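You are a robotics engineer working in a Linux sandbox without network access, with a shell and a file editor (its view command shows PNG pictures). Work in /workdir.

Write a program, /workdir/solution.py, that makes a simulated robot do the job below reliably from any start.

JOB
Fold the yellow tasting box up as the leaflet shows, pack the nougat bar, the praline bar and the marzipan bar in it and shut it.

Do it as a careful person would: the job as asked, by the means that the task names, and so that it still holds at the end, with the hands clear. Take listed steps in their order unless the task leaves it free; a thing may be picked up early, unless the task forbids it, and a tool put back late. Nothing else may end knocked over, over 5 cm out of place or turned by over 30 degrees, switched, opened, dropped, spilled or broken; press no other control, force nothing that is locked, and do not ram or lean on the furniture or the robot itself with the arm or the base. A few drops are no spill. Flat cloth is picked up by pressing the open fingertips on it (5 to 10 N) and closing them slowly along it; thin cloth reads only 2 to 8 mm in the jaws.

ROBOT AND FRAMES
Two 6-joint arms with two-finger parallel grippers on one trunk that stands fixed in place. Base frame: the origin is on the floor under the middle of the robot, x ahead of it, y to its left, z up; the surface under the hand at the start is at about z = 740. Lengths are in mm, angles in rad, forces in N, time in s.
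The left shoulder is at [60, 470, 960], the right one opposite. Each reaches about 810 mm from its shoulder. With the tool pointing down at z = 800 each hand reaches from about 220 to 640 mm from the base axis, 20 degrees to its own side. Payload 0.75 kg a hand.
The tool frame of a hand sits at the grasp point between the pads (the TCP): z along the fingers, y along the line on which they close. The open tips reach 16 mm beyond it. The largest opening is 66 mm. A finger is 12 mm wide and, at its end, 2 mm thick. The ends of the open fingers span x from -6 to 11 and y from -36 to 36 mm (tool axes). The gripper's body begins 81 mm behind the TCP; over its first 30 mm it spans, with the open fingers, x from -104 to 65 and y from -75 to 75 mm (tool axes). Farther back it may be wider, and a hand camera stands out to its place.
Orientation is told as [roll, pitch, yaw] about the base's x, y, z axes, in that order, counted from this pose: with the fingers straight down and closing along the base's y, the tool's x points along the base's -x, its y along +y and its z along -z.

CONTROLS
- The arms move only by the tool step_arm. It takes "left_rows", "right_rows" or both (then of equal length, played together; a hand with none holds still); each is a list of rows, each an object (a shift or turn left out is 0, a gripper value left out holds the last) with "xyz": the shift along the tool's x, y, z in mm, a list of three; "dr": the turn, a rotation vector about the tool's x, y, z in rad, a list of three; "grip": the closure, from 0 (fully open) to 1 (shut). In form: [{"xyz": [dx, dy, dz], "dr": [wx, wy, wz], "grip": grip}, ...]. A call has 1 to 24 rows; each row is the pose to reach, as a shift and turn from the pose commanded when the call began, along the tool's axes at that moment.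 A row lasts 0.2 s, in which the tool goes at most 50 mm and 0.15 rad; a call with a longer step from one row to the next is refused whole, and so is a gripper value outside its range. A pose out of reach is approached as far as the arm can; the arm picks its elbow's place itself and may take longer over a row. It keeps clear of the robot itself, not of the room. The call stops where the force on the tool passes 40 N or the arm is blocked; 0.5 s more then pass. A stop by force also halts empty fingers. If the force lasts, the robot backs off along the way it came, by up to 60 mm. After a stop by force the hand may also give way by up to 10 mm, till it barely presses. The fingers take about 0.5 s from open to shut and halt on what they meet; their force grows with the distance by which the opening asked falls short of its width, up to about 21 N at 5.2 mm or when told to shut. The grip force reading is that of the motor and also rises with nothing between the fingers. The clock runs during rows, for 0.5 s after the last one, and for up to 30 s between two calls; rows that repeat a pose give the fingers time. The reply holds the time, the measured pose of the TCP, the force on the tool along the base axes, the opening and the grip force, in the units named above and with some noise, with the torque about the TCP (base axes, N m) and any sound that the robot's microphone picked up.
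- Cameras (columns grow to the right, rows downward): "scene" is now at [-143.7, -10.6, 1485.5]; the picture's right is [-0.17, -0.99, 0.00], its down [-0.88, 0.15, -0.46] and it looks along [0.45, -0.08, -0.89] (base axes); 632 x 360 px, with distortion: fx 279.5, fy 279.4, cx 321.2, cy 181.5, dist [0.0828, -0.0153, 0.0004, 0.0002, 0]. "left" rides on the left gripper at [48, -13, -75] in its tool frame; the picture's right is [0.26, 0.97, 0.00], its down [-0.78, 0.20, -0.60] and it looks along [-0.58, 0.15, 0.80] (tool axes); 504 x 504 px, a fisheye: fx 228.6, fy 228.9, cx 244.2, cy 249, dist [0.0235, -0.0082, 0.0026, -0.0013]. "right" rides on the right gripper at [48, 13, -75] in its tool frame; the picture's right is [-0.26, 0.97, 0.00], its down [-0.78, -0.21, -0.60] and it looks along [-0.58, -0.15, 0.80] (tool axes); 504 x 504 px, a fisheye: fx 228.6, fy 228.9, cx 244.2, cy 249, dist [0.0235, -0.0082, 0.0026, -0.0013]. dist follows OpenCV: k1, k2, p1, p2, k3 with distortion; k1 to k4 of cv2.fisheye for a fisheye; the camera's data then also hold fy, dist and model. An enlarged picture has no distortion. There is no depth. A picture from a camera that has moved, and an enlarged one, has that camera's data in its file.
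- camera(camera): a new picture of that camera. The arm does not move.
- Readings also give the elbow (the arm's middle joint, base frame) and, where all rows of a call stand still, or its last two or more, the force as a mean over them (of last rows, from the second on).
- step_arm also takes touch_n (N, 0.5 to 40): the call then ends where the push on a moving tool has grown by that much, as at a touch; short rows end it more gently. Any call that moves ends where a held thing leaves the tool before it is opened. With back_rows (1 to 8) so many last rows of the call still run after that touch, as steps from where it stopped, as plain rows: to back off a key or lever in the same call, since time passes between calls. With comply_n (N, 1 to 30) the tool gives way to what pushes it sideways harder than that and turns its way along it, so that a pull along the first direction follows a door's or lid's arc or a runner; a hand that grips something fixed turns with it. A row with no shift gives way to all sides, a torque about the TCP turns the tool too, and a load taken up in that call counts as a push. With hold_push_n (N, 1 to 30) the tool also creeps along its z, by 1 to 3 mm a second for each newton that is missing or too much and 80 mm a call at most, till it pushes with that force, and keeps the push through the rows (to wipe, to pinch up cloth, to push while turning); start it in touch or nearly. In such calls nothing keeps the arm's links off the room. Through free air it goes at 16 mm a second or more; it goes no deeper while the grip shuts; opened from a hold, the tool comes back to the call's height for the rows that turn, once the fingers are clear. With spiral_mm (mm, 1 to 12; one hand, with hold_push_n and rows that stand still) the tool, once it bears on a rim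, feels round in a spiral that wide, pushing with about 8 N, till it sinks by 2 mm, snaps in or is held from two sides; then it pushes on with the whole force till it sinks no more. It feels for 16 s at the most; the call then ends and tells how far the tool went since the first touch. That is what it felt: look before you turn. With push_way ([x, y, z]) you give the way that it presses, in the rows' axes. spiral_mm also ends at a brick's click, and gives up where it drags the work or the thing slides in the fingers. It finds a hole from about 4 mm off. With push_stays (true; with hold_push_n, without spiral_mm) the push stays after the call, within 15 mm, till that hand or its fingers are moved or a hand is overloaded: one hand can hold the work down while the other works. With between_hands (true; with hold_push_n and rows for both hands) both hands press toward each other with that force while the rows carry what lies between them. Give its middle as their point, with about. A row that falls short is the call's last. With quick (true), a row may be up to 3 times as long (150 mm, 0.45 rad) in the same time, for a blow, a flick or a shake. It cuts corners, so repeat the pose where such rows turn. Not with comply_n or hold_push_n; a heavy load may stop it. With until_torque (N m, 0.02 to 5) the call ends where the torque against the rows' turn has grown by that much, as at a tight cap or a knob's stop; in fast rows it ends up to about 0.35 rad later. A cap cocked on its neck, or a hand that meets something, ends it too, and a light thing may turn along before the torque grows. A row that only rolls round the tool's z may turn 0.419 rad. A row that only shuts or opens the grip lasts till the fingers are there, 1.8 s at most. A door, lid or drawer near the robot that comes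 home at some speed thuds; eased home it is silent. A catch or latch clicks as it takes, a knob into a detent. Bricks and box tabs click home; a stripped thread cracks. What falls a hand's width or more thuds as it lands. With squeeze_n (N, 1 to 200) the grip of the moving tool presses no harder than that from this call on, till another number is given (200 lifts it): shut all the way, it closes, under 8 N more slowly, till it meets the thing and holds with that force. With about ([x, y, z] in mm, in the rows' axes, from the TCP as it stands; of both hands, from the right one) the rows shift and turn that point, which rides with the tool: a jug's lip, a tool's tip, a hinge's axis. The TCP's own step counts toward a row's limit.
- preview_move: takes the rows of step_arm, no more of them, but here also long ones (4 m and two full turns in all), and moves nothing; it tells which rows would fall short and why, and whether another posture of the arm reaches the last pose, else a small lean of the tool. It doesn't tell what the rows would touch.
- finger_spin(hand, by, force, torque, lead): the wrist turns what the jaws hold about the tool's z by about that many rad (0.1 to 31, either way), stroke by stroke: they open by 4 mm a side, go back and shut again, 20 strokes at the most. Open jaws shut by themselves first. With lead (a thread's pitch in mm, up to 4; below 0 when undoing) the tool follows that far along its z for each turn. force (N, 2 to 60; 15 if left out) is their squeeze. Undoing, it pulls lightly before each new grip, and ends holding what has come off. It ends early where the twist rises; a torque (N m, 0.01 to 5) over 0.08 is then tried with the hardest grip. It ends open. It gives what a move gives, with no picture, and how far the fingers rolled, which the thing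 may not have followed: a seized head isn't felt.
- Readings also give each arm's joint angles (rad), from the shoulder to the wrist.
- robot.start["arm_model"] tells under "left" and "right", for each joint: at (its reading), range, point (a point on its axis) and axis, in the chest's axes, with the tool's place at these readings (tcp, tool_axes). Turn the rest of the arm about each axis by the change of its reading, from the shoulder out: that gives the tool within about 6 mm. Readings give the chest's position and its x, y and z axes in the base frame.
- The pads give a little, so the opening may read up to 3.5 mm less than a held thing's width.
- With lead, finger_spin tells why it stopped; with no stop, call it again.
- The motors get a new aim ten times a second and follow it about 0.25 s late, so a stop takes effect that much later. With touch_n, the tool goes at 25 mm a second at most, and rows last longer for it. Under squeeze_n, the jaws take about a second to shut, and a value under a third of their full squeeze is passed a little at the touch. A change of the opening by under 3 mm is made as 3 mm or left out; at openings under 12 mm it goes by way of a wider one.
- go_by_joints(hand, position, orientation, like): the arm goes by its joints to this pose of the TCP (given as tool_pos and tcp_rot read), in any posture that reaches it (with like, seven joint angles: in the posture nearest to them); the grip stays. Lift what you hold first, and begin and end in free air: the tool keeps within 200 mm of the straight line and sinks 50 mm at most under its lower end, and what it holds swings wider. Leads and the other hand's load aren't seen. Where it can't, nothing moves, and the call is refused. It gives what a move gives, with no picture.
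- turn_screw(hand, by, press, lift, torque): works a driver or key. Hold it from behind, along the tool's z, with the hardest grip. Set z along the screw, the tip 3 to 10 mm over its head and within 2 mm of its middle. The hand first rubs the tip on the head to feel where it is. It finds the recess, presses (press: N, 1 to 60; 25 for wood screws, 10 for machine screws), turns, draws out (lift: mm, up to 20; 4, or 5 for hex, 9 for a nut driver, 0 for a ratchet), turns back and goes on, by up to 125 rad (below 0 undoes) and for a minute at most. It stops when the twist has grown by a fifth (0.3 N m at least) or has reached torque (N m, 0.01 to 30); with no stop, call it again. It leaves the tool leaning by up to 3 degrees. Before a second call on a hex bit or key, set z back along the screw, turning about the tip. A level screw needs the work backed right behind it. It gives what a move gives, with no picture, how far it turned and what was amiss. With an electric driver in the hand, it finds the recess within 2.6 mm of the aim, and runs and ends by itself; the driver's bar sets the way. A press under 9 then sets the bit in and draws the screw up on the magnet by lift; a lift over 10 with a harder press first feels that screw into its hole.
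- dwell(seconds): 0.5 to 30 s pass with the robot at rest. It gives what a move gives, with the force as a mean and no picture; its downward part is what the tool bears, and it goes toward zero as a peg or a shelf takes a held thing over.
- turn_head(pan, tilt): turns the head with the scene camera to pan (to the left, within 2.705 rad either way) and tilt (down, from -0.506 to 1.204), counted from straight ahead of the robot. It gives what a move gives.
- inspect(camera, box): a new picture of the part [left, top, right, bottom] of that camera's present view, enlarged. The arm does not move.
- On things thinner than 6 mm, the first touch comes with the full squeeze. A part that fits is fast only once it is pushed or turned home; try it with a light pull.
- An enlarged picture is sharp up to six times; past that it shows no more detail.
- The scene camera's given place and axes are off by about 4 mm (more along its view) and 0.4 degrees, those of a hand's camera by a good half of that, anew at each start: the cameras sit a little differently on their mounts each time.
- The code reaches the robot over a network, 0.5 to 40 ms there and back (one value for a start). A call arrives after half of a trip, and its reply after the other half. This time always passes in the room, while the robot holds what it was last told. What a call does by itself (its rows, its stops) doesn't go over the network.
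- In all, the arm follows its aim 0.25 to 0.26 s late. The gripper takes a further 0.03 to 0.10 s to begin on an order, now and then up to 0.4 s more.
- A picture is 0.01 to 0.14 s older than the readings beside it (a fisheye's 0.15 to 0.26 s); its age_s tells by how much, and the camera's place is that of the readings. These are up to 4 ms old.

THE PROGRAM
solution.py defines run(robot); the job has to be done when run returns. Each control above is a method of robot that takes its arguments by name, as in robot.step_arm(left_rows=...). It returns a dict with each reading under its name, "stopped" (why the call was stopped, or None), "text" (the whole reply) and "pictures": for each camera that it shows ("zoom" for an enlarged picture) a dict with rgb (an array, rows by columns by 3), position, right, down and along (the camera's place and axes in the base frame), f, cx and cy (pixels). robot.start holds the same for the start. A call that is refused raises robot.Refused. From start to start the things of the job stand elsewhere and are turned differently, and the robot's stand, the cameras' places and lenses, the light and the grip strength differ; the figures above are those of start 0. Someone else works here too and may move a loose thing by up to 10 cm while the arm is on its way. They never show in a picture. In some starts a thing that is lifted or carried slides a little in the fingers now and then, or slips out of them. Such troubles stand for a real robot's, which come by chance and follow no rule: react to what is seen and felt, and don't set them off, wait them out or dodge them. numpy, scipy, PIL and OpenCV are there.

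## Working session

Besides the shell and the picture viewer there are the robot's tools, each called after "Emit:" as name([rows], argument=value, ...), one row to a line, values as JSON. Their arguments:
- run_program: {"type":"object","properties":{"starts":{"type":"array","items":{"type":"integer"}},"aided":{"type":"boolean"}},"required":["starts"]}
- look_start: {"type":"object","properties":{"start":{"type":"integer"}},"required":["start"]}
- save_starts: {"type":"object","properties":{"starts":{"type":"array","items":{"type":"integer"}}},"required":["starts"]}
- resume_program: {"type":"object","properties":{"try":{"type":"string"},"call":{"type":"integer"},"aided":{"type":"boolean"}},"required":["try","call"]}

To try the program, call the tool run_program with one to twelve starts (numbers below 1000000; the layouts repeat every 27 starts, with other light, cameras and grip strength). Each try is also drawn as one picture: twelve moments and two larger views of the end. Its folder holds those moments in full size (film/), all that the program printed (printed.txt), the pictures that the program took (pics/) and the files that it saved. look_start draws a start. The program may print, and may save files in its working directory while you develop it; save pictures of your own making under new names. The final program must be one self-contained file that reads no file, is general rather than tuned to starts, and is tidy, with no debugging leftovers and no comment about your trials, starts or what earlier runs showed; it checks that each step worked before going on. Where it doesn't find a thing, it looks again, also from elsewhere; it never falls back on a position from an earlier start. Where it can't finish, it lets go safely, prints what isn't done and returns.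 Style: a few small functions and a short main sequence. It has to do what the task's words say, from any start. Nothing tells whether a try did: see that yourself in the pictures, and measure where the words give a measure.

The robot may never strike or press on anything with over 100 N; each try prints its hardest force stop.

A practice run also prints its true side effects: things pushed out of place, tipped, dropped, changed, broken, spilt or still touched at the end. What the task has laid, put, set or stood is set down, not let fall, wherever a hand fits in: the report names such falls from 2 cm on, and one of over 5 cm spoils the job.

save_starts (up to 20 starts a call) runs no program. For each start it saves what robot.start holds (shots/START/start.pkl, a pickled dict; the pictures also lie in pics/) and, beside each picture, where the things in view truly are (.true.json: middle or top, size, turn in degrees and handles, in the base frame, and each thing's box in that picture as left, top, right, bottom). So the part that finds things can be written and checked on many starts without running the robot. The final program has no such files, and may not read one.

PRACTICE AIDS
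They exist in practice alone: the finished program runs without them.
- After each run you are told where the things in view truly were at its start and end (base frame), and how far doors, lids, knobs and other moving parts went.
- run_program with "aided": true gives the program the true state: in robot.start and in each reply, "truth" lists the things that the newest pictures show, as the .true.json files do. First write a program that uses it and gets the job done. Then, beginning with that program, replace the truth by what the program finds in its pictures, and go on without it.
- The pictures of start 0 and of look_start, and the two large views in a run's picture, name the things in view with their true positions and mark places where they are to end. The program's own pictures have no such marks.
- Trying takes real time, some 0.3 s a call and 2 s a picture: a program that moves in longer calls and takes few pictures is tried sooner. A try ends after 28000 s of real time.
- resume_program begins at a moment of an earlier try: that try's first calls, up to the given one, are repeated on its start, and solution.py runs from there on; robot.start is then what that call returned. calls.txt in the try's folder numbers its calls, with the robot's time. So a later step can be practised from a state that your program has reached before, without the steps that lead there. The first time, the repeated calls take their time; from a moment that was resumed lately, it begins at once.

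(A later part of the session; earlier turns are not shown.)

```bash
cd /workdir && wc -l src/*.py && cat src/a_head.py src/b_arm.py
```

```text
   82 src/a_head.py
  258 src/b_arm.py
   94 src/c_see.py
  193 src/d_box.py
  138 src/e_find.py
  396 src/f_fold.py
  100 src/g_bars.py
  155 src/h_main.py
 1416 total
"""Fold the tasting box, pack the three bars and shut it, with two soft-jointed arms."""
import re
from contextlib import suppress
from types import SimpleNamespace

import cv2
import numpy as np
from scipy.optimize import least_squares
from scipy.spatial.transform import Rotation

# Lengths are in mm. Poses are 4 x 4 matrices. A hand's frame has the tool's axes and its
# origin between the fingertips.
X, Y, Z = np.eye(3)
TABLE = 740.0
TIP = np.array([3.3, 0.0, 15.2])  # from the TCP


class Trouble(Exception):
    """Something did not work."""


def require(condition, complaint):
    if not condition:
        raise Trouble(complaint)


# ---------------------------------------------------------------- geometry

def unit(v):
    return np.asarray(v, float) / np.linalg.norm(v)


def shift(*v):
    m = np.eye(4)
    m[:3, 3] = np.ravel(v)
    return m


def turn(vector, about=(0, 0, 0)):
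    """The turn by a rotation vector about a point."""
    m = np.eye(4)
    m[:3, :3] = cv2.Rodrigues(np.asarray(vector, float))[0]
    m[:3, 3] = about - m[:3, :3] @ about
    return m


def spin(axis, degrees, about=(0, 0, 0)):
    return turn(unit(axis) * np.radians(degrees), about)


def inv(m):
    return np.linalg.inv(m)


def rotvec(m):
    return Rotation.from_matrix(m[:3, :3]).as_rotvec()


def apply(m, points):
    return np.asarray(points, float) @ m[:3, :3].T + m[:3, 3]


def between(a, b, t):
    m = turn(rotvec(b @ inv(a)) * t) @ a
    m[:3, 3] = a[:3, 3] + t * (b[:3, 3] - a[:3, 3])
    return m


def hand_pose(point, along, across, part=(0, 0, 0)):
    """The hand pose with its fingers along `along`, its y near `across` and `part` at `point`."""
    z = unit(along)
    x = unit(np.cross(across, z))
    m = shift(point)
    m[:3, :3] = np.column_stack([x, np.cross(z, x), z])
    return m @ shift(-np.asarray(part, float))


def lean(tilt, heading):
    """Straight down, leant by `tilt` degrees toward `heading` degrees."""
    t, h = np.radians([tilt, heading])
    return np.array([np.sin(t) * np.cos(h), np.sin(t) * np.sin(h), -np.cos(t)])



# ---------------------------------------------------------------- arms

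LOW = np.array([-3.0, -1.75, 0.30, -2.95, 0.12, -2.95])
HIGH = np.array([3.0, 1.17, 3.05, 2.95, 2.10, 2.95])
BODY = np.array([(20, 75, -90), (20, -75, -90), (-20, 75, -90), (-20, -75, -90), (62, 0, -90), (-107, 25, -97),
                 (-107, -25, -97)])  # the outermost corners of a gripper's body
STIFFNESS = np.array([43, 265, 227, 10, 37, 10]) * 1e3  # N mm a radian
# How far the command has to lead each joint against its friction, going forward and going back.
FRICTION = np.array([[3, 1, 3, 3, 2, 3], [-3, -38, -10, -3, -8, -3]]) * 1e-3
TRIM = np.array([60, 25, 20, 100, 40, 50]) * 1e-3  # the most that is added to make up for a lag


def links(side, q):
    """The frames of the six joints and of the hand; side is 1 on the right, -1 on the left."""
    steps = (shift(60, -470 * side, 960) @ turn(Z * side * q[0]), turn(Y * q[1]),
             shift(60, 0, 300) @ turn(Y * q[2]), shift(0, 0, 300) @ turn(Z * side * q[3]),
             turn(Y * q[4]), turn(Z * side * q[5]), shift(200 * Z + TIP))
    frames = [steps[0]]
    for step in steps[1:]:
        frames.append(frames[-1] @ step)
    return frames


def joint_axes(side, q):
    """The direction of each joint's axis and a point on it."""
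    frames = links(side, q)[:6]
    return (np.array([m[:3, :3] @ a for m, a in zip(frames, (Z * side, Y, Y, Z * side, Y, Z * side))]),
            np.array([m[:3, 3] for m in frames]))


def jacobian(side, q, point):
    axes, pivots = joint_axes(side, q)
    return np.cross(axes, point - pivots).T


def solve(side, pose):
    """The joint angles for a hand pose, with the elbow up and the wrist bent forward."""
    w = apply(pose, -200 * Z - TIP) - [60, -470 * side, 960]
    upper, crook = np.hypot(60, 300), np.arctan2(60, 300)
    d = min(np.linalg.norm(w), upper + 299.9)
    waist = np.arctan2(w[1], w[0])
    shoulder = (np.arctan2(np.hypot(w[0], w[1]), w[2]) - crook
                - np.arccos((upper ** 2 + d ** 2 - 300 ** 2) / (2 * upper * d)))
    elbow = np.pi + crook - np.arccos((upper ** 2 + 300 ** 2 - d ** 2) / (600 * upper))
    m = inv(turn(Z * waist) @ turn(Y * (shoulder + elbow))) @ pose
    return np.array([side * waist, shoulder, elbow, side * np.arctan2(m[1, 2], m[0, 2]),
                     np.arccos(np.clip(m[2, 2], -1, 1)), side * np.arctan2(m[2, 1], -m[2, 0])])


def leeway(q):
    """How far the joints are from the nearest of their limits."""
    return min((q - LOW).min(), (HIGH - q).min())


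def headroom(pose):
    """How far the gripper's body is above the table."""
    return apply(pose, BODY)[:, 2].min() - TABLE


def short_steps(rows):
    """The hands' commands row by row after the first, with rows put in where a step is too long."""
    result = []
    for old, new in zip(rows, rows[1:]):
        pairs = [(a, b, gap) for (a, _), (b, gap) in zip(old, new)]
        count = 1 + int(max(max(np.linalg.norm(b[:3, 3] - a[:3, 3]) / 46, np.linalg.norm(rotvec(b @ inv(a))) / 0.145)
                            for a, b, _ in pairs))
        result += [[(between(a, b, (i + 1) / count), gap) for a, b, gap in pairs] for i in range(count)]
    return result


class Arm:
    """One arm. Goals are true hand poses; `error` is the joints' true angle less their reading.

    A path is a list of (joint goal, strain, opening); the strain is the extra command that makes
    the soft joints push with a force.
    """

    def __init__(self, rig, name):
        self.rig, self.name, self.side = rig, name, 1 if name == "right" else -1
        self.error, self.opening, self.friction = np.zeros(6), self.gap(), FRICTION.copy()
        self.take_readings()

    def take_readings(self):
        """At the start and after a stop the robot's command is about the one that keeps the hand where it is."""
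        self.goal, self.lead, self.strain = self.read_joints(), self.friction.mean(0), np.zeros(6)
        self.command, self.unsure = links(self.side, self.goal + self.lead)[-1], True

    def set_command(self):
        """Tells the robot outright the command from which the rows are counted."""
        angles = Rotation.from_matrix(self.command[:3, :3] * [-1, 1, -1]).as_euler("xyz")
        self.rig.call("go_by_joints", hand=self.name, position=apply(self.command, -TIP).tolist(),
                      orientation=angles.tolist(), like=list(self.rig.reply[self.name + "_joint angles"]))
        self.unsure = False

    def read_pose(self):
        reply = self.rig.reply
        m = shift(reply[self.name + "_tool_pos"])
        m[:3, :3] = Rotation.from_euler("xyz", reply[self.name + "_tcp_rot"]).as_matrix() * [-1, 1, -1]
        return m @ shift(TIP)

    def read_joints(self):
        return solve(self.side, self.read_pose())

    def pose(self):
        """Where the hand is."""
        return links(self.side, self.read_joints() + self.error)[-1]

    def aim(self):
        """Where the hand was last sent."""
        return links(self.side, self.goal + self.error)[-1]

    def lag(self):
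        return np.linalg.norm((self.aim() - self.pose())[:3, 3])

    def gap(self):
        return self.rig.reply[self.name + "_finger_gap"]

    def line(self, poses, speed=80, forces=(0, 0, 0), part=(0, 0, 0), gaps=None, trim=0):
        """The path along straight lines through the poses, `part` pushing with a force at each."""
        path, a, start, opening = [], self.aim(), self.strain, self.opening
        gaps = np.broadcast_to(opening if gaps is None else gaps, len(poses))
        for b, force, gap in zip(poses, np.broadcast_to(forces, (len(poses), 3)), gaps):
            end = force @ jacobian(self.side, solve(self.side, b), apply(b, part)) / STIFFNESS + trim
            length = np.linalg.norm(b[:3, 3] - a[:3, 3]) + 250 * np.abs(end - start).max()
            count = int(max(length / (0.2 * speed), np.linalg.norm(rotvec(b @ inv(a))) / min(0.13, speed / 600))) + 1
            for t in np.arange(1, count + 1) / count:
                path.append((solve(self.side, between(a, b, t)) - self.error, start + t * (end - start),
                             opening + t * (gap - opening)))
            a, start, opening = b, end, gap
        return path

    def swing(self, pose, gap=None):
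        """The path on which the fingertips go straight to the pose and the wrist's joints turn evenly."""
        first, last = self.goal + self.error, solve(self.side, pose)
        a, b = self.aim()[:3, 3], pose[:3, 3]
        count = int(max(np.linalg.norm(b - a) / 40, np.abs(last - first)[3:].max() / 0.13)) + 1
        joints = np.linspace(first, last, count + 1)
        for q, point in zip(joints[:-1], np.linspace(a, b, count + 1)):
            for _ in range(4):
                tip = links(self.side, q)[-1][:3, 3]
                j = jacobian(self.side, q, tip)[:, :3]
                q[:3] += np.linalg.solve(j.T @ j + 400 * np.eye(3), j.T @ (point - tip))
        return [(q - self.error, np.zeros(6), self.opening if gap is None else gap) for q in joints[1:]]

    def commands(self, path):
        """The poses and openings to command for a path, each joint led by its friction."""
        if (min(leeway(row[0]) for row in path) < min(0, leeway(self.goal) - 0.01)
                or min(headroom(links(self.side, row[0] + self.error)[-1]) for row in path) < 5):
            raise Trouble(f"the {self.name} hand cannot reach there")
        track = []
        for q, strain, self.opening in path:
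            step = q + strain - self.goal - self.strain
            share = np.clip(np.abs(step) / 0.002, 0, 1)
            self.lead += share * (np.where(step > 0, *self.friction) - self.lead)
            self.goal, self.strain = q, strain
            track.append((links(self.side, q + strain + self.lead)[-1], self.opening))
        return track

    def move(self, *poses, speed=80, forces=(0, 0, 0), part=(0, 0, 0), gaps=None, **options):
        self.rig.play({self: self.line(poses, speed, forces, part, gaps)}, **options)

    def track(self, poses, forces=(0, 0, 0), gaps=None):
        """Goes through the poses one by one and pushes the harder the more the hand lags."""
        trim, gaps = np.zeros(6), np.broadcast_to(self.opening if gaps is None else gaps, len(poses))
        for pose, force, gap in zip(poses, np.broadcast_to(forces, (len(poses), 3)), gaps):
            self.rig.play({self: self.line([pose], 50, force, gaps=gap, trim=trim)})
            trim = np.clip(trim + 0.65 * (self.goal - self.read_joints()), -TRIM, TRIM)

    def settle(self):
        """Makes up for what the free hand still lacks of its goal."""
        for _ in range(3):
            if self.lag() < 2:
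                break
            self.lead += np.clip(self.goal - self.read_joints(), -0.02, 0.02)
            self.jaws(self.opening, rows=1)

    def rise(self, height=90):
        """Eases off and lifts the hand straight up to a height over the table."""
        here = self.aim()
        self.move(here, shift(0, 0, max(0, TABLE + height - here[2, 3])) @ here, speed=120)

    def press(self, force):
        """Pushes where the hand is; a stop by force only means that it pushes hard enough."""
        here = self.aim()
        try:
            self.move(here, forces=force, rest=1)
        except Trouble:
            self.move(here, forces=0.6 * np.asarray(force))

    def travel(self, pose, gap=None, **options):
        self.rig.play({self: self.swing(pose, gap)}, **options)

    def jaws(self, gap, rows=3, **options):
        self.rig.play({self: [(self.goal, self.strain, gap)] * rows}, **options)


class Rig:
    """The robot with its latest readings."""

    def __init__(self, robot):
        self.robot, self.reply, self.clicks = robot, robot.start, 0
        self.arms = self.left, self.right = Arm(self, "left"), Arm(self, "right")

    def other(self, arm):
        return self.left if arm is self.right else self.right

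    def call(self, control, **arguments):
        try:
            reply = getattr(self.robot, control)(**arguments)
        except self.robot.Refused as why:
            raise Trouble(f"{control} was refused: {why}") from why
        if "left_tool_pos" in reply:
            self.reply = reply
        self.clicks += " ".join(re.findall("heard:.*", reply["text"])).count("click")
        return reply

    def feel_friction(self):
        """Rocks all joints a little, to learn how far they lag."""
        middles = {arm: arm.goal for arm in self.arms}
        for turn_number in range(7):
            back = turn_number % 2
            self.play({arm: [(q + (0.5 - back) * 0.02 * k, np.zeros(6), arm.opening) for k in (1, 2, 2)]
                       for arm, q in middles.items()})
            for arm in middles:
                arm.friction[back] += 0.35 * (arm.goal - arm.read_joints()) * [0, 1, 1, 0, 1, 0]

    def send(self, arms, steps, options):
        rows = {}
        for arm, track in zip(arms, zip(*steps)):
            moves = [(shift(TIP) @ inv(arm.command) @ m @ shift(-TIP), gap) for m, gap in track]
            rows[arm.name + "_rows"] = [dict(xyz=m[:3, 3].tolist(), dr=rotvec(m).tolist(),
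                                             grip=float(np.clip(1 - gap / 66, 0, 1))) for m, gap in moves]
        reply = self.call("step_arm", **rows, **options)
        for arm, (command, _) in zip(arms, steps[-1]):
            arm.command = command
        return reply

    def play(self, paths, rest=0, **options):
        """Runs paths, one for each arm given, side by side, and rests for so many rows."""
        arms, count = list(paths), max(len(path) for path in paths.values()) + rest
        steps = list(zip(*[arm.commands(path + path[-1:] * (count - len(path))) for arm, path in paths.items()]))
        while steps:
            steps = short_steps([[(arm.command, 0) for arm in arms]] + steps)
            reply = self.send(arms, steps[:24], options)
            slipped = re.search(r"row (\d+).*left the tool", reply["stopped"] or "")
            short = max(map(float, re.findall(r"short by ([\d.]+) mm", reply["text"])), default=0)
            if slipped:
                idle = [arm for arm in self.arms if arm not in arms]
                steps, arms = [step + [(arm.command, arm.opening) for arm in idle] for step in steps], arms + idle
                for arm in arms:
                    arm.command, arm.unsure = links(arm.side, arm.read_joints() + arm.friction.mean(0))[-1], True
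            elif reply["stopped"] or short > 3:
                for arm in self.arms if reply["stopped"] else arms:
                    arm.take_readings()
                raise Trouble(f"a move fell short: {reply['stopped'] or 'out of reach'}")
            steps = steps[max(int(slipped[1]) - 1, 1) if slipped else 24:]
```

```bash
cd /workdir && cat src/c_see.py src/d_box.py
```

```text
# ---------------------------------------------------------------- pictures

def camera_pose(picture):
    m = shift(picture["position"])
    m[:3, :3] = np.column_stack([picture["right"], picture["down"], picture["along"]])
    u, _, v = np.linalg.svd(m[:3, :3])
    m[:3, :3] = u @ v
    return m


def project(picture, points):
    """The pixels of points given in the camera's frame."""
    r = np.hypot(points[..., 0], points[..., 1]) + 1e-9
    k = picture.get("dist", [0, 0, 0, 0])
    if picture.get("model") == "fisheye":
        t = np.arctan2(r, points[..., 2])
        t = t * (1 + k[0] * t ** 2 + k[1] * t ** 4 + k[2] * t ** 6 + k[3] * t ** 8)
    else:
        t = r / np.maximum(points[..., 2], 1e-3)
        t = t * (1 + k[0] * t ** 2 + k[1] * t ** 4)
    return np.stack([picture["cx"] + picture["f"] * t / r * points[..., 0],
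                     picture["cy"] + picture.get("fy", picture["f"]) * t / r * points[..., 1]], -1)


def sample(image, pixels):
    pixels = pixels.astype(np.float32)
    return cv2.remap(image, pixels[..., 0], pixels[..., 1], cv2.INTER_LINEAR)


def fill_gaps(mask, width):
    return cv2.morphologyEx(np.uint8(mask), cv2.MORPH_CLOSE, np.ones((width, width))) > 0


def peaks(strength, offsets, width):
    """For each row, the offset and height of the best peak, near ones being preferred."""
    k = np.argmax(strength * np.exp(-(offsets / width) ** 2 / 2), 1).clip(1, len(offsets) - 2)
    a, b, c = (strength[np.arange(len(k)), k + i] for i in (-1, 0, 1))
    return offsets[k] + (offsets[1] - offsets[0]) / 2 * np.clip((a - c) / (a - 2 * b + c - 1e-6), -1, 1), b


def robust_step(jacobian, misses, weights, scale, prior, drift):
    """Least squares that discount outliers; `prior` holds the step to -`drift`."""
    step = np.zeros(jacobian.shape[1])
    for widen in (3, 2, 1, 1, 1):
        w = weights / (1 + ((misses - jacobian @ step) / (widen * scale)) ** 2) ** 2
        information = jacobian.T @ (jacobian * w[:, None])
        step = np.linalg.solve(information + prior, jacobian.T @ (w * misses) - prior @ drift)
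    return step, w, information


FINGER = [4.7, 0.02, 1.635, 0.422, 0.084]


def finger_outline(gap):
    """Points along the fingertips' outline as the hand's camera sees it, their directions and insides."""
    w, inner, outer, flare, toe = FINGER
    edges = (((w, inner, 0), (-w, inner, 0), 0.15), ((w, outer, 0), (w + 9.7, outer + 30 * flare, -30), 0.08),
             ((-w, inner, 0), (-w - 9.7, inner + 30 * toe, -30), 0.08))
    points, tangents, insides = [], [], []
    for side in (1, -1):
        for a, b, margin in edges:
            a, b, c = ((np.array(p) + [0, gap / 2, 0]) * [1, side, 1] for p in (a, b, (0, 3, -10)))
            for t in np.linspace(margin, 1 - margin, 12):
                points.append(a + t * (b - a))
                tangents.append(unit(b - a))
                insides.append(c)
    return np.array(points), np.array(tangents), np.array(insides)


def outward(picture, points, tangents, insides):
    """The pixels of edge points and the unit normals that point away from their insides."""
    pixels = project(picture, points)
    d = project(picture, points + 0.1 * tangents) - pixels
    normals = d[:, ::-1] * [1, -1] / (np.linalg.norm(d, axis=1, keepdims=True) + 1e-9)
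    return pixels, normals * np.sign(((pixels - project(picture, insides)) * normals).sum(1, keepdims=True))


def find_mount(picture, mount, gap):
    """The camera's place on its hand, corrected by where it sees the open fingertips."""
    light = cv2.GaussianBlur(np.log(picture["rgb"].mean(2, dtype=np.float32) + 20), (0, 0), 0.7)
    points, tangents, insides = finger_outline(gap)
    for reach in (25, 20, 12, 6, 3, 2, 2):
        view = inv(mount)
        pixels, normals = outward(picture, apply(view, points), tangents @ view[:3, :3].T, apply(view, insides))
        offsets = np.arange(-reach - 0.5, reach + 0.6, 0.5)
        profile = sample(light, pixels[:, None] + offsets[:, None] * normals[:, None])
        misses, height = peaks(profile[:, 2:] - profile[:, :-2], offsets[1:-1], reach)
        jacobian = np.stack([((project(picture, apply(view, points - 0.1 * e)) - pixels) * normals).sum(1) * 10
                             for e in np.eye(3)], 1)
        step, w, _ = robust_step(jacobian, misses, 1.0 * (height > 0.08), max(reach / 4, 0.6), np.eye(3) * 0.01, np.zeros(3))
        mount = shift(step) @ mount
    return mount, w.mean()



# ---------------------------------------------------------------- the box

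# The box's frame lies on the table under the middle of the base, x to its right side and y to
# its lid. Each panel has its parent and its outline in the flat blank, counter-clockwise; the
# outline's last two corners are the ends of its crease.
CARD = 3.0
PANELS = {
    "base": (None, [(-81.5, -61.5), (81.5, -61.5), (81.5, 61.5), (-81.5, 61.5)]),
    "front wall": ("base", [(-82.5, -98.5), (82.5, -98.5), (82.5, -61.5), (-82.5, -61.5)]),
    "wall top": ("front wall", [(-78.5, -104.8), (78.5, -104.8), (78.5, -98.5), (-78.5, -98.5)]),
    "inner wall": ("wall top", [(-75.5, -139.5), (-62.5, -139.5), (-61, -142.5), (-28.5, -142.5), (-27, -139.5),
                                (27, -139.5), (28.5, -142.5), (61, -142.5), (62.5, -139.5), (75.5, -139.5),
                                (78.5, -104.8), (-78.5, -104.8)]),
    "back wall": ("base", [(82.5, 99.7), (-82.5, 99.7), (-82.5, 61.5), (82.5, 61.5)]),
    "lid": ("back wall", [(77.5, 211.6), (-77.5, 211.6), (-77.5, 99.7), (77.5, 99.7)]),
    "lid flap": ("lid", [(60.5, 242), (-60.5, 242), (-72.5, 211.6), (72.5, 211.6)]),
    "right side": ("base", [(118.3, -58.3), (118.3, 59.3), (81.5, 59.3), (81.5, -58.3)]),
    "right front ear": ("right side", [(84, -104.8), (106, -104.8), (116, -85), (116, -58.3), (84, -58.3)]),
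    "right back ear": ("right side", [(116, 84), (106.5, 103.5), (84, 103.5), (84, 59.3), (116, 59.3)]),
    "right lid wing": ("lid", [(84, 108.3), (89.5, 111.5), (97.5, 121), (105.8, 137.5), (105.8, 195), (76, 206.5), (76, 105.5)]),
}
PANELS.update({name.replace("right", "left"): (parent.replace("right", "left"),
                                               [(-x, y) for x, y in outline[-3::-1] + outline[:-3:-1]])
               for name, (parent, outline) in PANELS.items() if "right" in name})
NAMES = list(PANELS)
SLOTS = [[(x, -56.5), (x, -52), (x + 36.5, -52), (x + 36.5, -56.5)] for x in (-63, 26.5)]


def crease(name):
    """The middle of a panel's crease in the flat blank, and the axis about which it folds up."""
    a, b = (np.array([x, y, CARD / 2]) for x, y in PANELS[name][1][-2:])
    return (a + b) / 2, unit(b - a)


def lineage(name):
    return [name] + lineage(PANELS[name][0]) if name else []


def edge_marks():
    """Points along all outlines: their places, directions, panels, and the crease each lies on, if any."""
    marks = []
    for name, outline in [(name, outline) for name, (_, outline) in PANELS.items()] + [("base", s) for s in SLOTS]:
        corners = np.column_stack([outline, np.full(len(outline), CARD / 2)])
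        joined = [n for n in NAMES[1:] if name in (n, PANELS[n][0])]
        for a, b in zip(corners, np.roll(corners, -1, 0)):
            count = int(np.linalg.norm(b - a) / 4)
            for t in (np.arange(count) + 0.5) / max(count, 1):
                p = a + t * (b - a)
                on = [n for n in joined if np.linalg.norm(np.cross(p - crease(n)[0], crease(n)[1])) < 2
                      and abs(unit(b - a) @ crease(n)[1]) > 0.99
                      and np.linalg.norm(p - crease(n)[0]) < np.linalg.norm(crease(n)[0][:2] - PANELS[n][1][-1]) + 2]
                marks.append((p, unit(b - a), NAMES.index(name), NAMES.index(on[0]) if on else 0))
    return [np.array(column) for column in zip(*marks)]


MARKS = edge_marks()
MOVES = np.array([[n in lineage(name) for n in NAMES[1:]] for name in NAMES])


class Box:
    """The box's pose and the angle of each crease in degrees, as far as they are known."""

    def __init__(self, pose):
        self.pose, self.angles = pose, dict.fromkeys(NAMES, 0.0)
        self.lid_down = False  # pressed on its lid, the box lifts its tray

    def frames(self):
        """For each panel, what takes its points from the flat blank to the robot's frame."""
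        point, axis = crease("back wall")
        frames = {"base": self.pose @ spin(axis, -self.angles["back wall"] * self.lid_down, point)}
        for name in NAMES[1:]:
            point, axis = crease(name)
            frames[name] = frames[PANELS[name][0]] @ spin(axis, self.angles[name], point)
        return frames

    def outlines(self):
        """All outline points in the robot's frame, and how the panel of each is turned."""
        frames = np.array(list(self.frames().values()))[MARKS[2]]
        return np.einsum("nij,nj->ni", frames[:, :3, :3], MARKS[0]) + frames[:, :3, 3], frames[:, :3, :3]

    def play(self):
        """How many degrees each crease may be off; one that has not been bent is flat."""
        return [5.0 if abs(self.angles[name]) > 1 else 0.01 for name in NAMES[1:]]

    def way(self, *vector):
        """A direction or a force, from the box's frame to the robot's."""
        return self.pose[:3, :3] @ np.ravel(vector)

    def hands(self, along, across, part=(0, 0, 0)):
        """What gives the pose of a hand, turned like this, whose `part` is at a point of the box's frame."""
        return lambda *point: self.pose @ hand_pose(np.ravel(point), along, across, part)

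    def visible_edges(self, eye):
        """The outline points of the faces turned to the eye: places, directions, insides, panels."""
        _, directions, panels, creases = MARKS
        points, turns = self.outlines()
        facing = ((eye - points) * turns[:, :, 2]).sum(1) / np.linalg.norm(eye - points, axis=1)
        points = points + np.sign(facing)[:, None] * turns[:, :, 2] * CARD / 2
        folded = np.array(list(self.angles.values()))[creases] > 50
        seen = (np.abs(facing) > 0.12) & ((creases == 0) | (folded & (facing < 0)))
        for i, (frame, (_, outline)) in enumerate(zip(self.frames().values(), PANELS.values())):
            p, e = apply(inv(frame), points) - Z * CARD / 2, apply(inv(frame), eye) - Z * CARD / 2
            t = p[:, 2] / (p[:, 2] - e[2] + 1e-9)
            hit = p[:, :2] + t[:, None] * (e[:2] - p[:, :2])
            hull = cv2.convexHull(np.float32(outline))[:, 0]
            sides = np.roll(hull, -1, 0) - hull
            inside = ((hit[:, None, 1] - hull[:, 1]) * sides[:, 0] - (hit[:, None, 0] - hull[:, 0]) * sides[:, 1]
                      > -np.linalg.norm(sides, axis=1)).all(1)
            seen &= ~(inside & (t > 0) & (t < 1) & (panels != i))
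        tangents = np.einsum("nij,nj->ni", turns, directions)
        return points[seen], tangents[seen], (points + np.cross(turns[:, :, 2], tangents))[seen], panels[seen]


class View:
    """A picture made ready for finding the edges of yellow card."""

    def __init__(self, picture, pose):
        rgb = cv2.GaussianBlur(picture["rgb"].astype(np.float32), (0, 0), 0.7)
        self.picture, self.pose, self.rgb = picture, pose, rgb
        self.yellow = np.clip(np.log((np.minimum(rgb[..., 0], rgb[..., 1]) + 12) / (rgb[..., 2] + 12)), 0, 1.1)
        self.light = rgb.max(2)
        self.card = self.yellow > 0.6
        # The dark hands and the bars may hide card, and its cut edges are not yellow.
        self.wrapper = np.uint8((self.light + 12 > 1.6 * (rgb.min(2) + 12)) & (self.yellow < 0.3))
        other = self.wrapper | (self.light < 0.45 * np.percentile(np.r_[self.light[self.card], 160], 70))
        edge = 15 if picture.get("model") == "fisheye" else 1
        self.hidden = ~self.card & (fill_gaps(other, edge + 20) | fill_gaps(other | self.card, edge))

    def pixels(self, points):
        return project(self.picture, apply(inv(self.pose), points))

    def misfit(self, box):
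        """The areas where the box's shape and the yellow in the picture differ, and where both are."""
        shape = np.zeros(self.card.shape, np.uint8)
        for frame, (_, outline) in zip(box.frames().values(), PANELS.values()):
            corners = np.column_stack([outline, np.full(len(outline), CARD / 2)])
            rim = np.linspace(corners, np.roll(corners, -1, 0), 8, endpoint=False, axis=1).reshape(-1, 3)
            cv2.fillPoly(shape, [np.int32(self.pixels(apply(frame, rim)).round())], 1)
        near = cv2.dilate(shape, np.ones((41, 41), np.uint8)) > 0
        return (((shape > 0) != self.card) & near & ~self.hidden).sum(), ((shape > 0) & self.card).sum()

    def match(self, box, reach):
        """For each outline point in view, how far outside of it the card ends in the picture."""
        points, tangents, insides, panels = box.visible_edges(self.pose[:3, 3])
        view = inv(self.pose)
        local = apply(view, points)
        pixels, normals = outward(self.picture, local, tangents @ view[:3, :3].T, apply(view, insides))
        height, width = self.light.shape
        shown = (np.abs(pixels - [width / 2, height / 2]) < [width / 2 - 4, height / 2 - 4]).all(1) & (local[:, 2] > 15)
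        require(shown.any(), "the box is not in view")
        points, local, pixels, normals, panels = (a[shown] for a in (points, local, pixels, normals, panels))
        offsets = np.arange(-reach - 4, reach + 4.1, 0.5)
        line = pixels[:, None] + offsets[:, None] * normals[:, None]
        yellow, light = sample(self.yellow, line), sample(self.light, line)
        hidden = (light[:, 16:] < 0.45 * light[:, :-16]) & (light[:, 16:] < 75) & (yellow[:, 16:] < 0.25)
        hidden |= sample(self.wrapper, line[:, 16:]) > 0
        drop = (yellow[:, 7:-9] - yellow[:, 9:-7]) * (yellow[:, 4:-12] > 0.55) * ~hidden
        misses, strength = peaks(drop, offsets[8:-8], reach)
        slopes = np.stack([((project(self.picture, local + 0.1 * e) - pixels) * normals).sum(1) * 10
                           for e in view[:3, :3].T], 1)
        return SimpleNamespace(points=points, panels=panels, pixels=pixels, slopes=slopes, misses=misses,
                               found=strength > 0.08, covered=(yellow.max(1) < 0.3) & (light.max(1) < 75))


def fit_box(view, box, arm=None, slip=4.0, bend=3.0, reaches=(20, 12, 8, 5, 3, 3)):
    """Refines the box's pose and angles, and the errors of the arm that bears the camera.

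    `slip` tells in mm how far the box may have slid, `bend` in degrees how far a crease may be off.
    """
    spread = np.r_[slip, slip, np.radians(slip / 3), np.radians(np.broadcast_to(bend, len(NAMES) - 1)), [0.015] * 6]
    prior, total = np.diag(4 / spread ** 2), np.zeros(len(spread))
    for reach in reaches:
        m, frames = view.match(box, reach), box.frames()
        axes = [Z] + [frames[n][:3, :3] @ crease(n)[1] for n in NAMES[1:]]
        pivots = [box.pose[:3, 3]] + [apply(frames[n], crease(n)[0]) for n in NAMES[1:]]
        joints, points = joint_axes(arm.side, arm.read_joints() + arm.error) if arm else np.zeros((2, 6, 3))
        turns = (np.cross(np.r_[axes, -joints], m.points[:, None] - np.r_[pivots, points]) * m.slopes[:, None]).sum(2)
        turns[:, 1:-6] *= MOVES[m.panels] - box.lid_down * MOVES[NAMES.index("back wall")] * 1
        step, _, information = robust_step(np.c_[m.slopes[:, :2], turns], m.misses, 1.0 * m.found,
                                           max(reach / 3, 0.8), prior * max(1, reach / 4) ** 2, total)
        total += step
        box.pose = shift(*step[:2], 0) @ turn(Z * step[2], box.pose[:3, 3]) @ box.pose
        for name, change in zip(NAMES[1:], np.degrees(step[3:-6])):
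            box.angles[name] += change
        if arm:
            arm.error = arm.error + step[-6:]
            view.pose = arm.pose() @ arm.mount
    m = view.match(box, 3)
    m.good = m.found & (np.abs(m.misses) < 1.5)
    m.doubt = np.sqrt(np.diag(np.linalg.inv(information + prior)))
    return m
```

```bash
cd /workdir && cat src/e_find.py
```

```text
# ---------------------------------------------------------------- finding things

MIDDLE = np.array([0, 50, 0])  # of the flat blank, in the box's frame
BAR = np.array([(x, y, z) for x in (-17.3, 17.3) for y in (-31.3, 31.3) for z in (0.7, 19.3)])  # the rounded corners
WRAPPERS = {"nougat": (-0.8, -0.42, 0), "praline": (0, -0.8, -0.62), "marzipan": (-0.45, 0, -0.1)}  # log colours


def on_table(x, y, degrees=0):
    return shift(x, y, TABLE) @ spin(Z, degrees)


def scene_view(rig, point=(450, 0, TABLE), half=640):
    """An enlarged scene picture that shows `half` mm to either side of a point."""
    local = apply(inv(camera_pose(rig.scene)), point)
    middle, size = project(rig.scene, local), np.array([1, 0.6]) * half * rig.scene["f"] / local[2]
    picture = rig.call("inspect", camera="scene", box=[*(middle - size), *(middle + size)])["pictures"]["zoom"]
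    return View(picture, camera_pose(picture))


def hand_view(arm):
    return View(arm.rig.call("camera", camera=arm.name)["pictures"][arm.name], arm.pose() @ arm.mount)


def agrees(view, box):
    differ, both = view.misfit(box)
    return differ < 0.2 * both


def search_box(view, box):
    """Tries the box, folded as it is, all over the table and leaves it where it fits the picture best."""
    points = apply(inv(box.pose), box.outlines()[0][::8]) - MIDDLE
    cover = cv2.blur(np.float32(view.card + 0.4 * view.hidden), (7, 7))
    places = np.mgrid[250:680:14, -350:350:14, TABLE:TABLE + 1].reshape(3, -1).T
    tries = []
    for yaw in range(0, 360, 8):
        scores = sample(cover, view.pixels(places[:, None] + apply(spin(Z, yaw), points))).mean(1)
        tries.append((scores.max(), shift(places[scores.argmax()]) @ spin(Z, yaw) @ shift(-MIDDLE)))
    fits = []
    for _, box.pose in sorted(tries, key=lambda t: -t[0])[:8]:
        fit_box(view, box, slip=20, bend=0.01)
        fits.append((view.misfit(box)[0], box.pose))
    box.pose = min(fits, key=lambda f: f[0])[1]


def measure(view, box, name):
    """Sets a crease to the angle at which its panel fits the picture best; the lid goes with the back wall."""
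    names = ["back wall"] * (name == "lid") + [name]
    moving = MOVES[:, NAMES.index(names[0]) - 1]

    def cost(angles):
        box.angles.update(zip(names, angles))
        m = view.match(box, 3)
        own, good = moving[m.panels] & ~m.covered, m.found & (np.abs(m.misses) < 2)
        return view.misfit(box)[0] / 12 - (own & good).sum() + 0.3 * (own & ~good).sum()

    grid = np.mgrid[40:91:5, 15:101:5] if name == "lid" else np.mgrid[0:116:3]
    box.angles.update(zip(names, min(grid.reshape(len(names), -1).T * 1.0, key=cost)))


def survey(rig, *creases):
    """Finds the box with the scene camera and measures the named creases."""
    box = rig.box
    for _ in range(2):
        view = scene_view(rig, apply(box.pose, MIDDLE + 25 * Z), 300)
        fit_box(view, box, slip=10, bend=0.01)
        for name in creases:
            measure(view, box, name)
        fit_box(view, box, bend=box.play(), reaches=(5, 3, 3))
        if agrees(view, box):
            return
        search_box(scene_view(rig), box)
    raise Trouble("the box is not found")


def look(arm, slip=4.0):
    """Corrects the hand's place against the box by the hand's own camera."""
    box, view = arm.rig.box, hand_view(arm)
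    before = arm.error, box.pose, dict(box.angles)
    fit_box(view, box, arm, slip, box.play(), (30, 20, 12, 8, 5, 3, 3))
    if not agrees(view, box):
        arm.error, box.pose, box.angles = before
        raise Trouble("the box is not as it was")


def fit_bar(view, outline, rise):
    """The bar whose shape fits an outline in the picture, and by how many mm it misses it.

    `rise` tells how far in mm the camera's height may be off.
    """
    ways = np.array([(np.cos(a), np.sin(a)) for a in np.arange(16) * np.pi / 8]).T
    seen = (outline @ ways).max(0)
    scale = 50 / (seen[:8] + seen[8:]).mean()

    def pose(p):
        return shift(0, 0, p[3]) @ on_table(*p[:3])

    def misses(p):
        return np.r_[((view.pixels(apply(pose(p), BAR)) @ ways).max(0) - seen) * scale, p[3] / rise]

    start = least_squares(lambda p: view.pixels([*p, TABLE + 10]) - outline.mean(0), view.pose[:2, 3] + 1).x
    best = min((least_squares(misses, [*start, yaw, 0]) for yaw in (0, 60, 120)), key=lambda fit: fit.cost)
    return pose(best.x), np.sqrt(best.cost / 8)


def find_bar(view, name, near=(450, 0), within=560, rise=0.1):
    """The pose of a bar that the picture shows near a place, or None."""
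    logs = np.log(view.rgb + 12)
    hue = logs - np.median(logs[~view.hidden & (view.yellow < 0.45)], 0)
    hue, wrapper = hue - hue.mean(2, keepdims=True), WRAPPERS[name] - np.mean(WRAPPERS[name])
    along = hue @ unit(wrapper)
    mask = fill_gaps((along > 0.3 * np.linalg.norm(wrapper)) & (along > 0.8 * np.linalg.norm(hue, axis=2)), 5)
    blobs = cv2.findContours(np.uint8(mask), cv2.RETR_EXTERNAL, cv2.CHAIN_APPROX_NONE)[0]
    fits = [fit_bar(view, blob[:, 0], rise) for blob in sorted(blobs, key=len)[-4:] if len(blob) > 40]
    fits = [(miss, pose) for pose, miss in fits if miss < 3.5 and np.linalg.norm(pose[:2, 3] - near) < within]
    return min(fits, key=lambda f: f[0])[1] if fits else None


def in_the_way(x, y):
    """Whether the box or the hands will pass low over a point of the table."""
    return ((abs(y) < 130) | (abs(y) < 205) & (x < 590) | (np.hypot(x - 445, y) < 220)
            | (abs(x - 385) < 45) & (y > -240) & (y < 275))


def free_spot(view, near, barred=lambda x, y: False):
    """A place on bare table for a bar, in easy reach and not far from `near`."""
    x, y, z = np.mgrid[250:750:4, -620:620:4, TABLE:TABLE + 1][..., 0]
    logs = np.log(sample(view.picture["rgb"], view.pixels(np.stack([x, y, z], -1))).astype(np.float32) + 12)
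    slope = cv2.morphologyEx(cv2.blur(logs, (3, 3)), cv2.MORPH_GRADIENT, np.ones((3, 3))).mean(2)
    plain = slope < max(0.05, 3 * np.median(slope))
    patches = cv2.connectedComponents(np.uint8(plain), connectivity=4)[1]
    table = patches == np.bincount(patches[plain & (abs(y) < 400) & (x < 650)]).argmax()
    room = 4 * cv2.distanceTransform(np.pad(np.uint8(table & (barred(x, y) == 0)), 1), cv2.DIST_L2, 5)[1:-1, 1:-1]
    room[(np.hypot(x - 60, abs(y) - 470) > 550) | (near[1] * np.sign(y) < -80)] = 0
    best = np.argmax(10 * np.minimum(room, 70) - np.hypot(x - near[0], y - near[1]))
    require(room.flat[best] > 35, "there is no room to put a bar down")
    return on_table(x.flat[best], y.flat[best])
```

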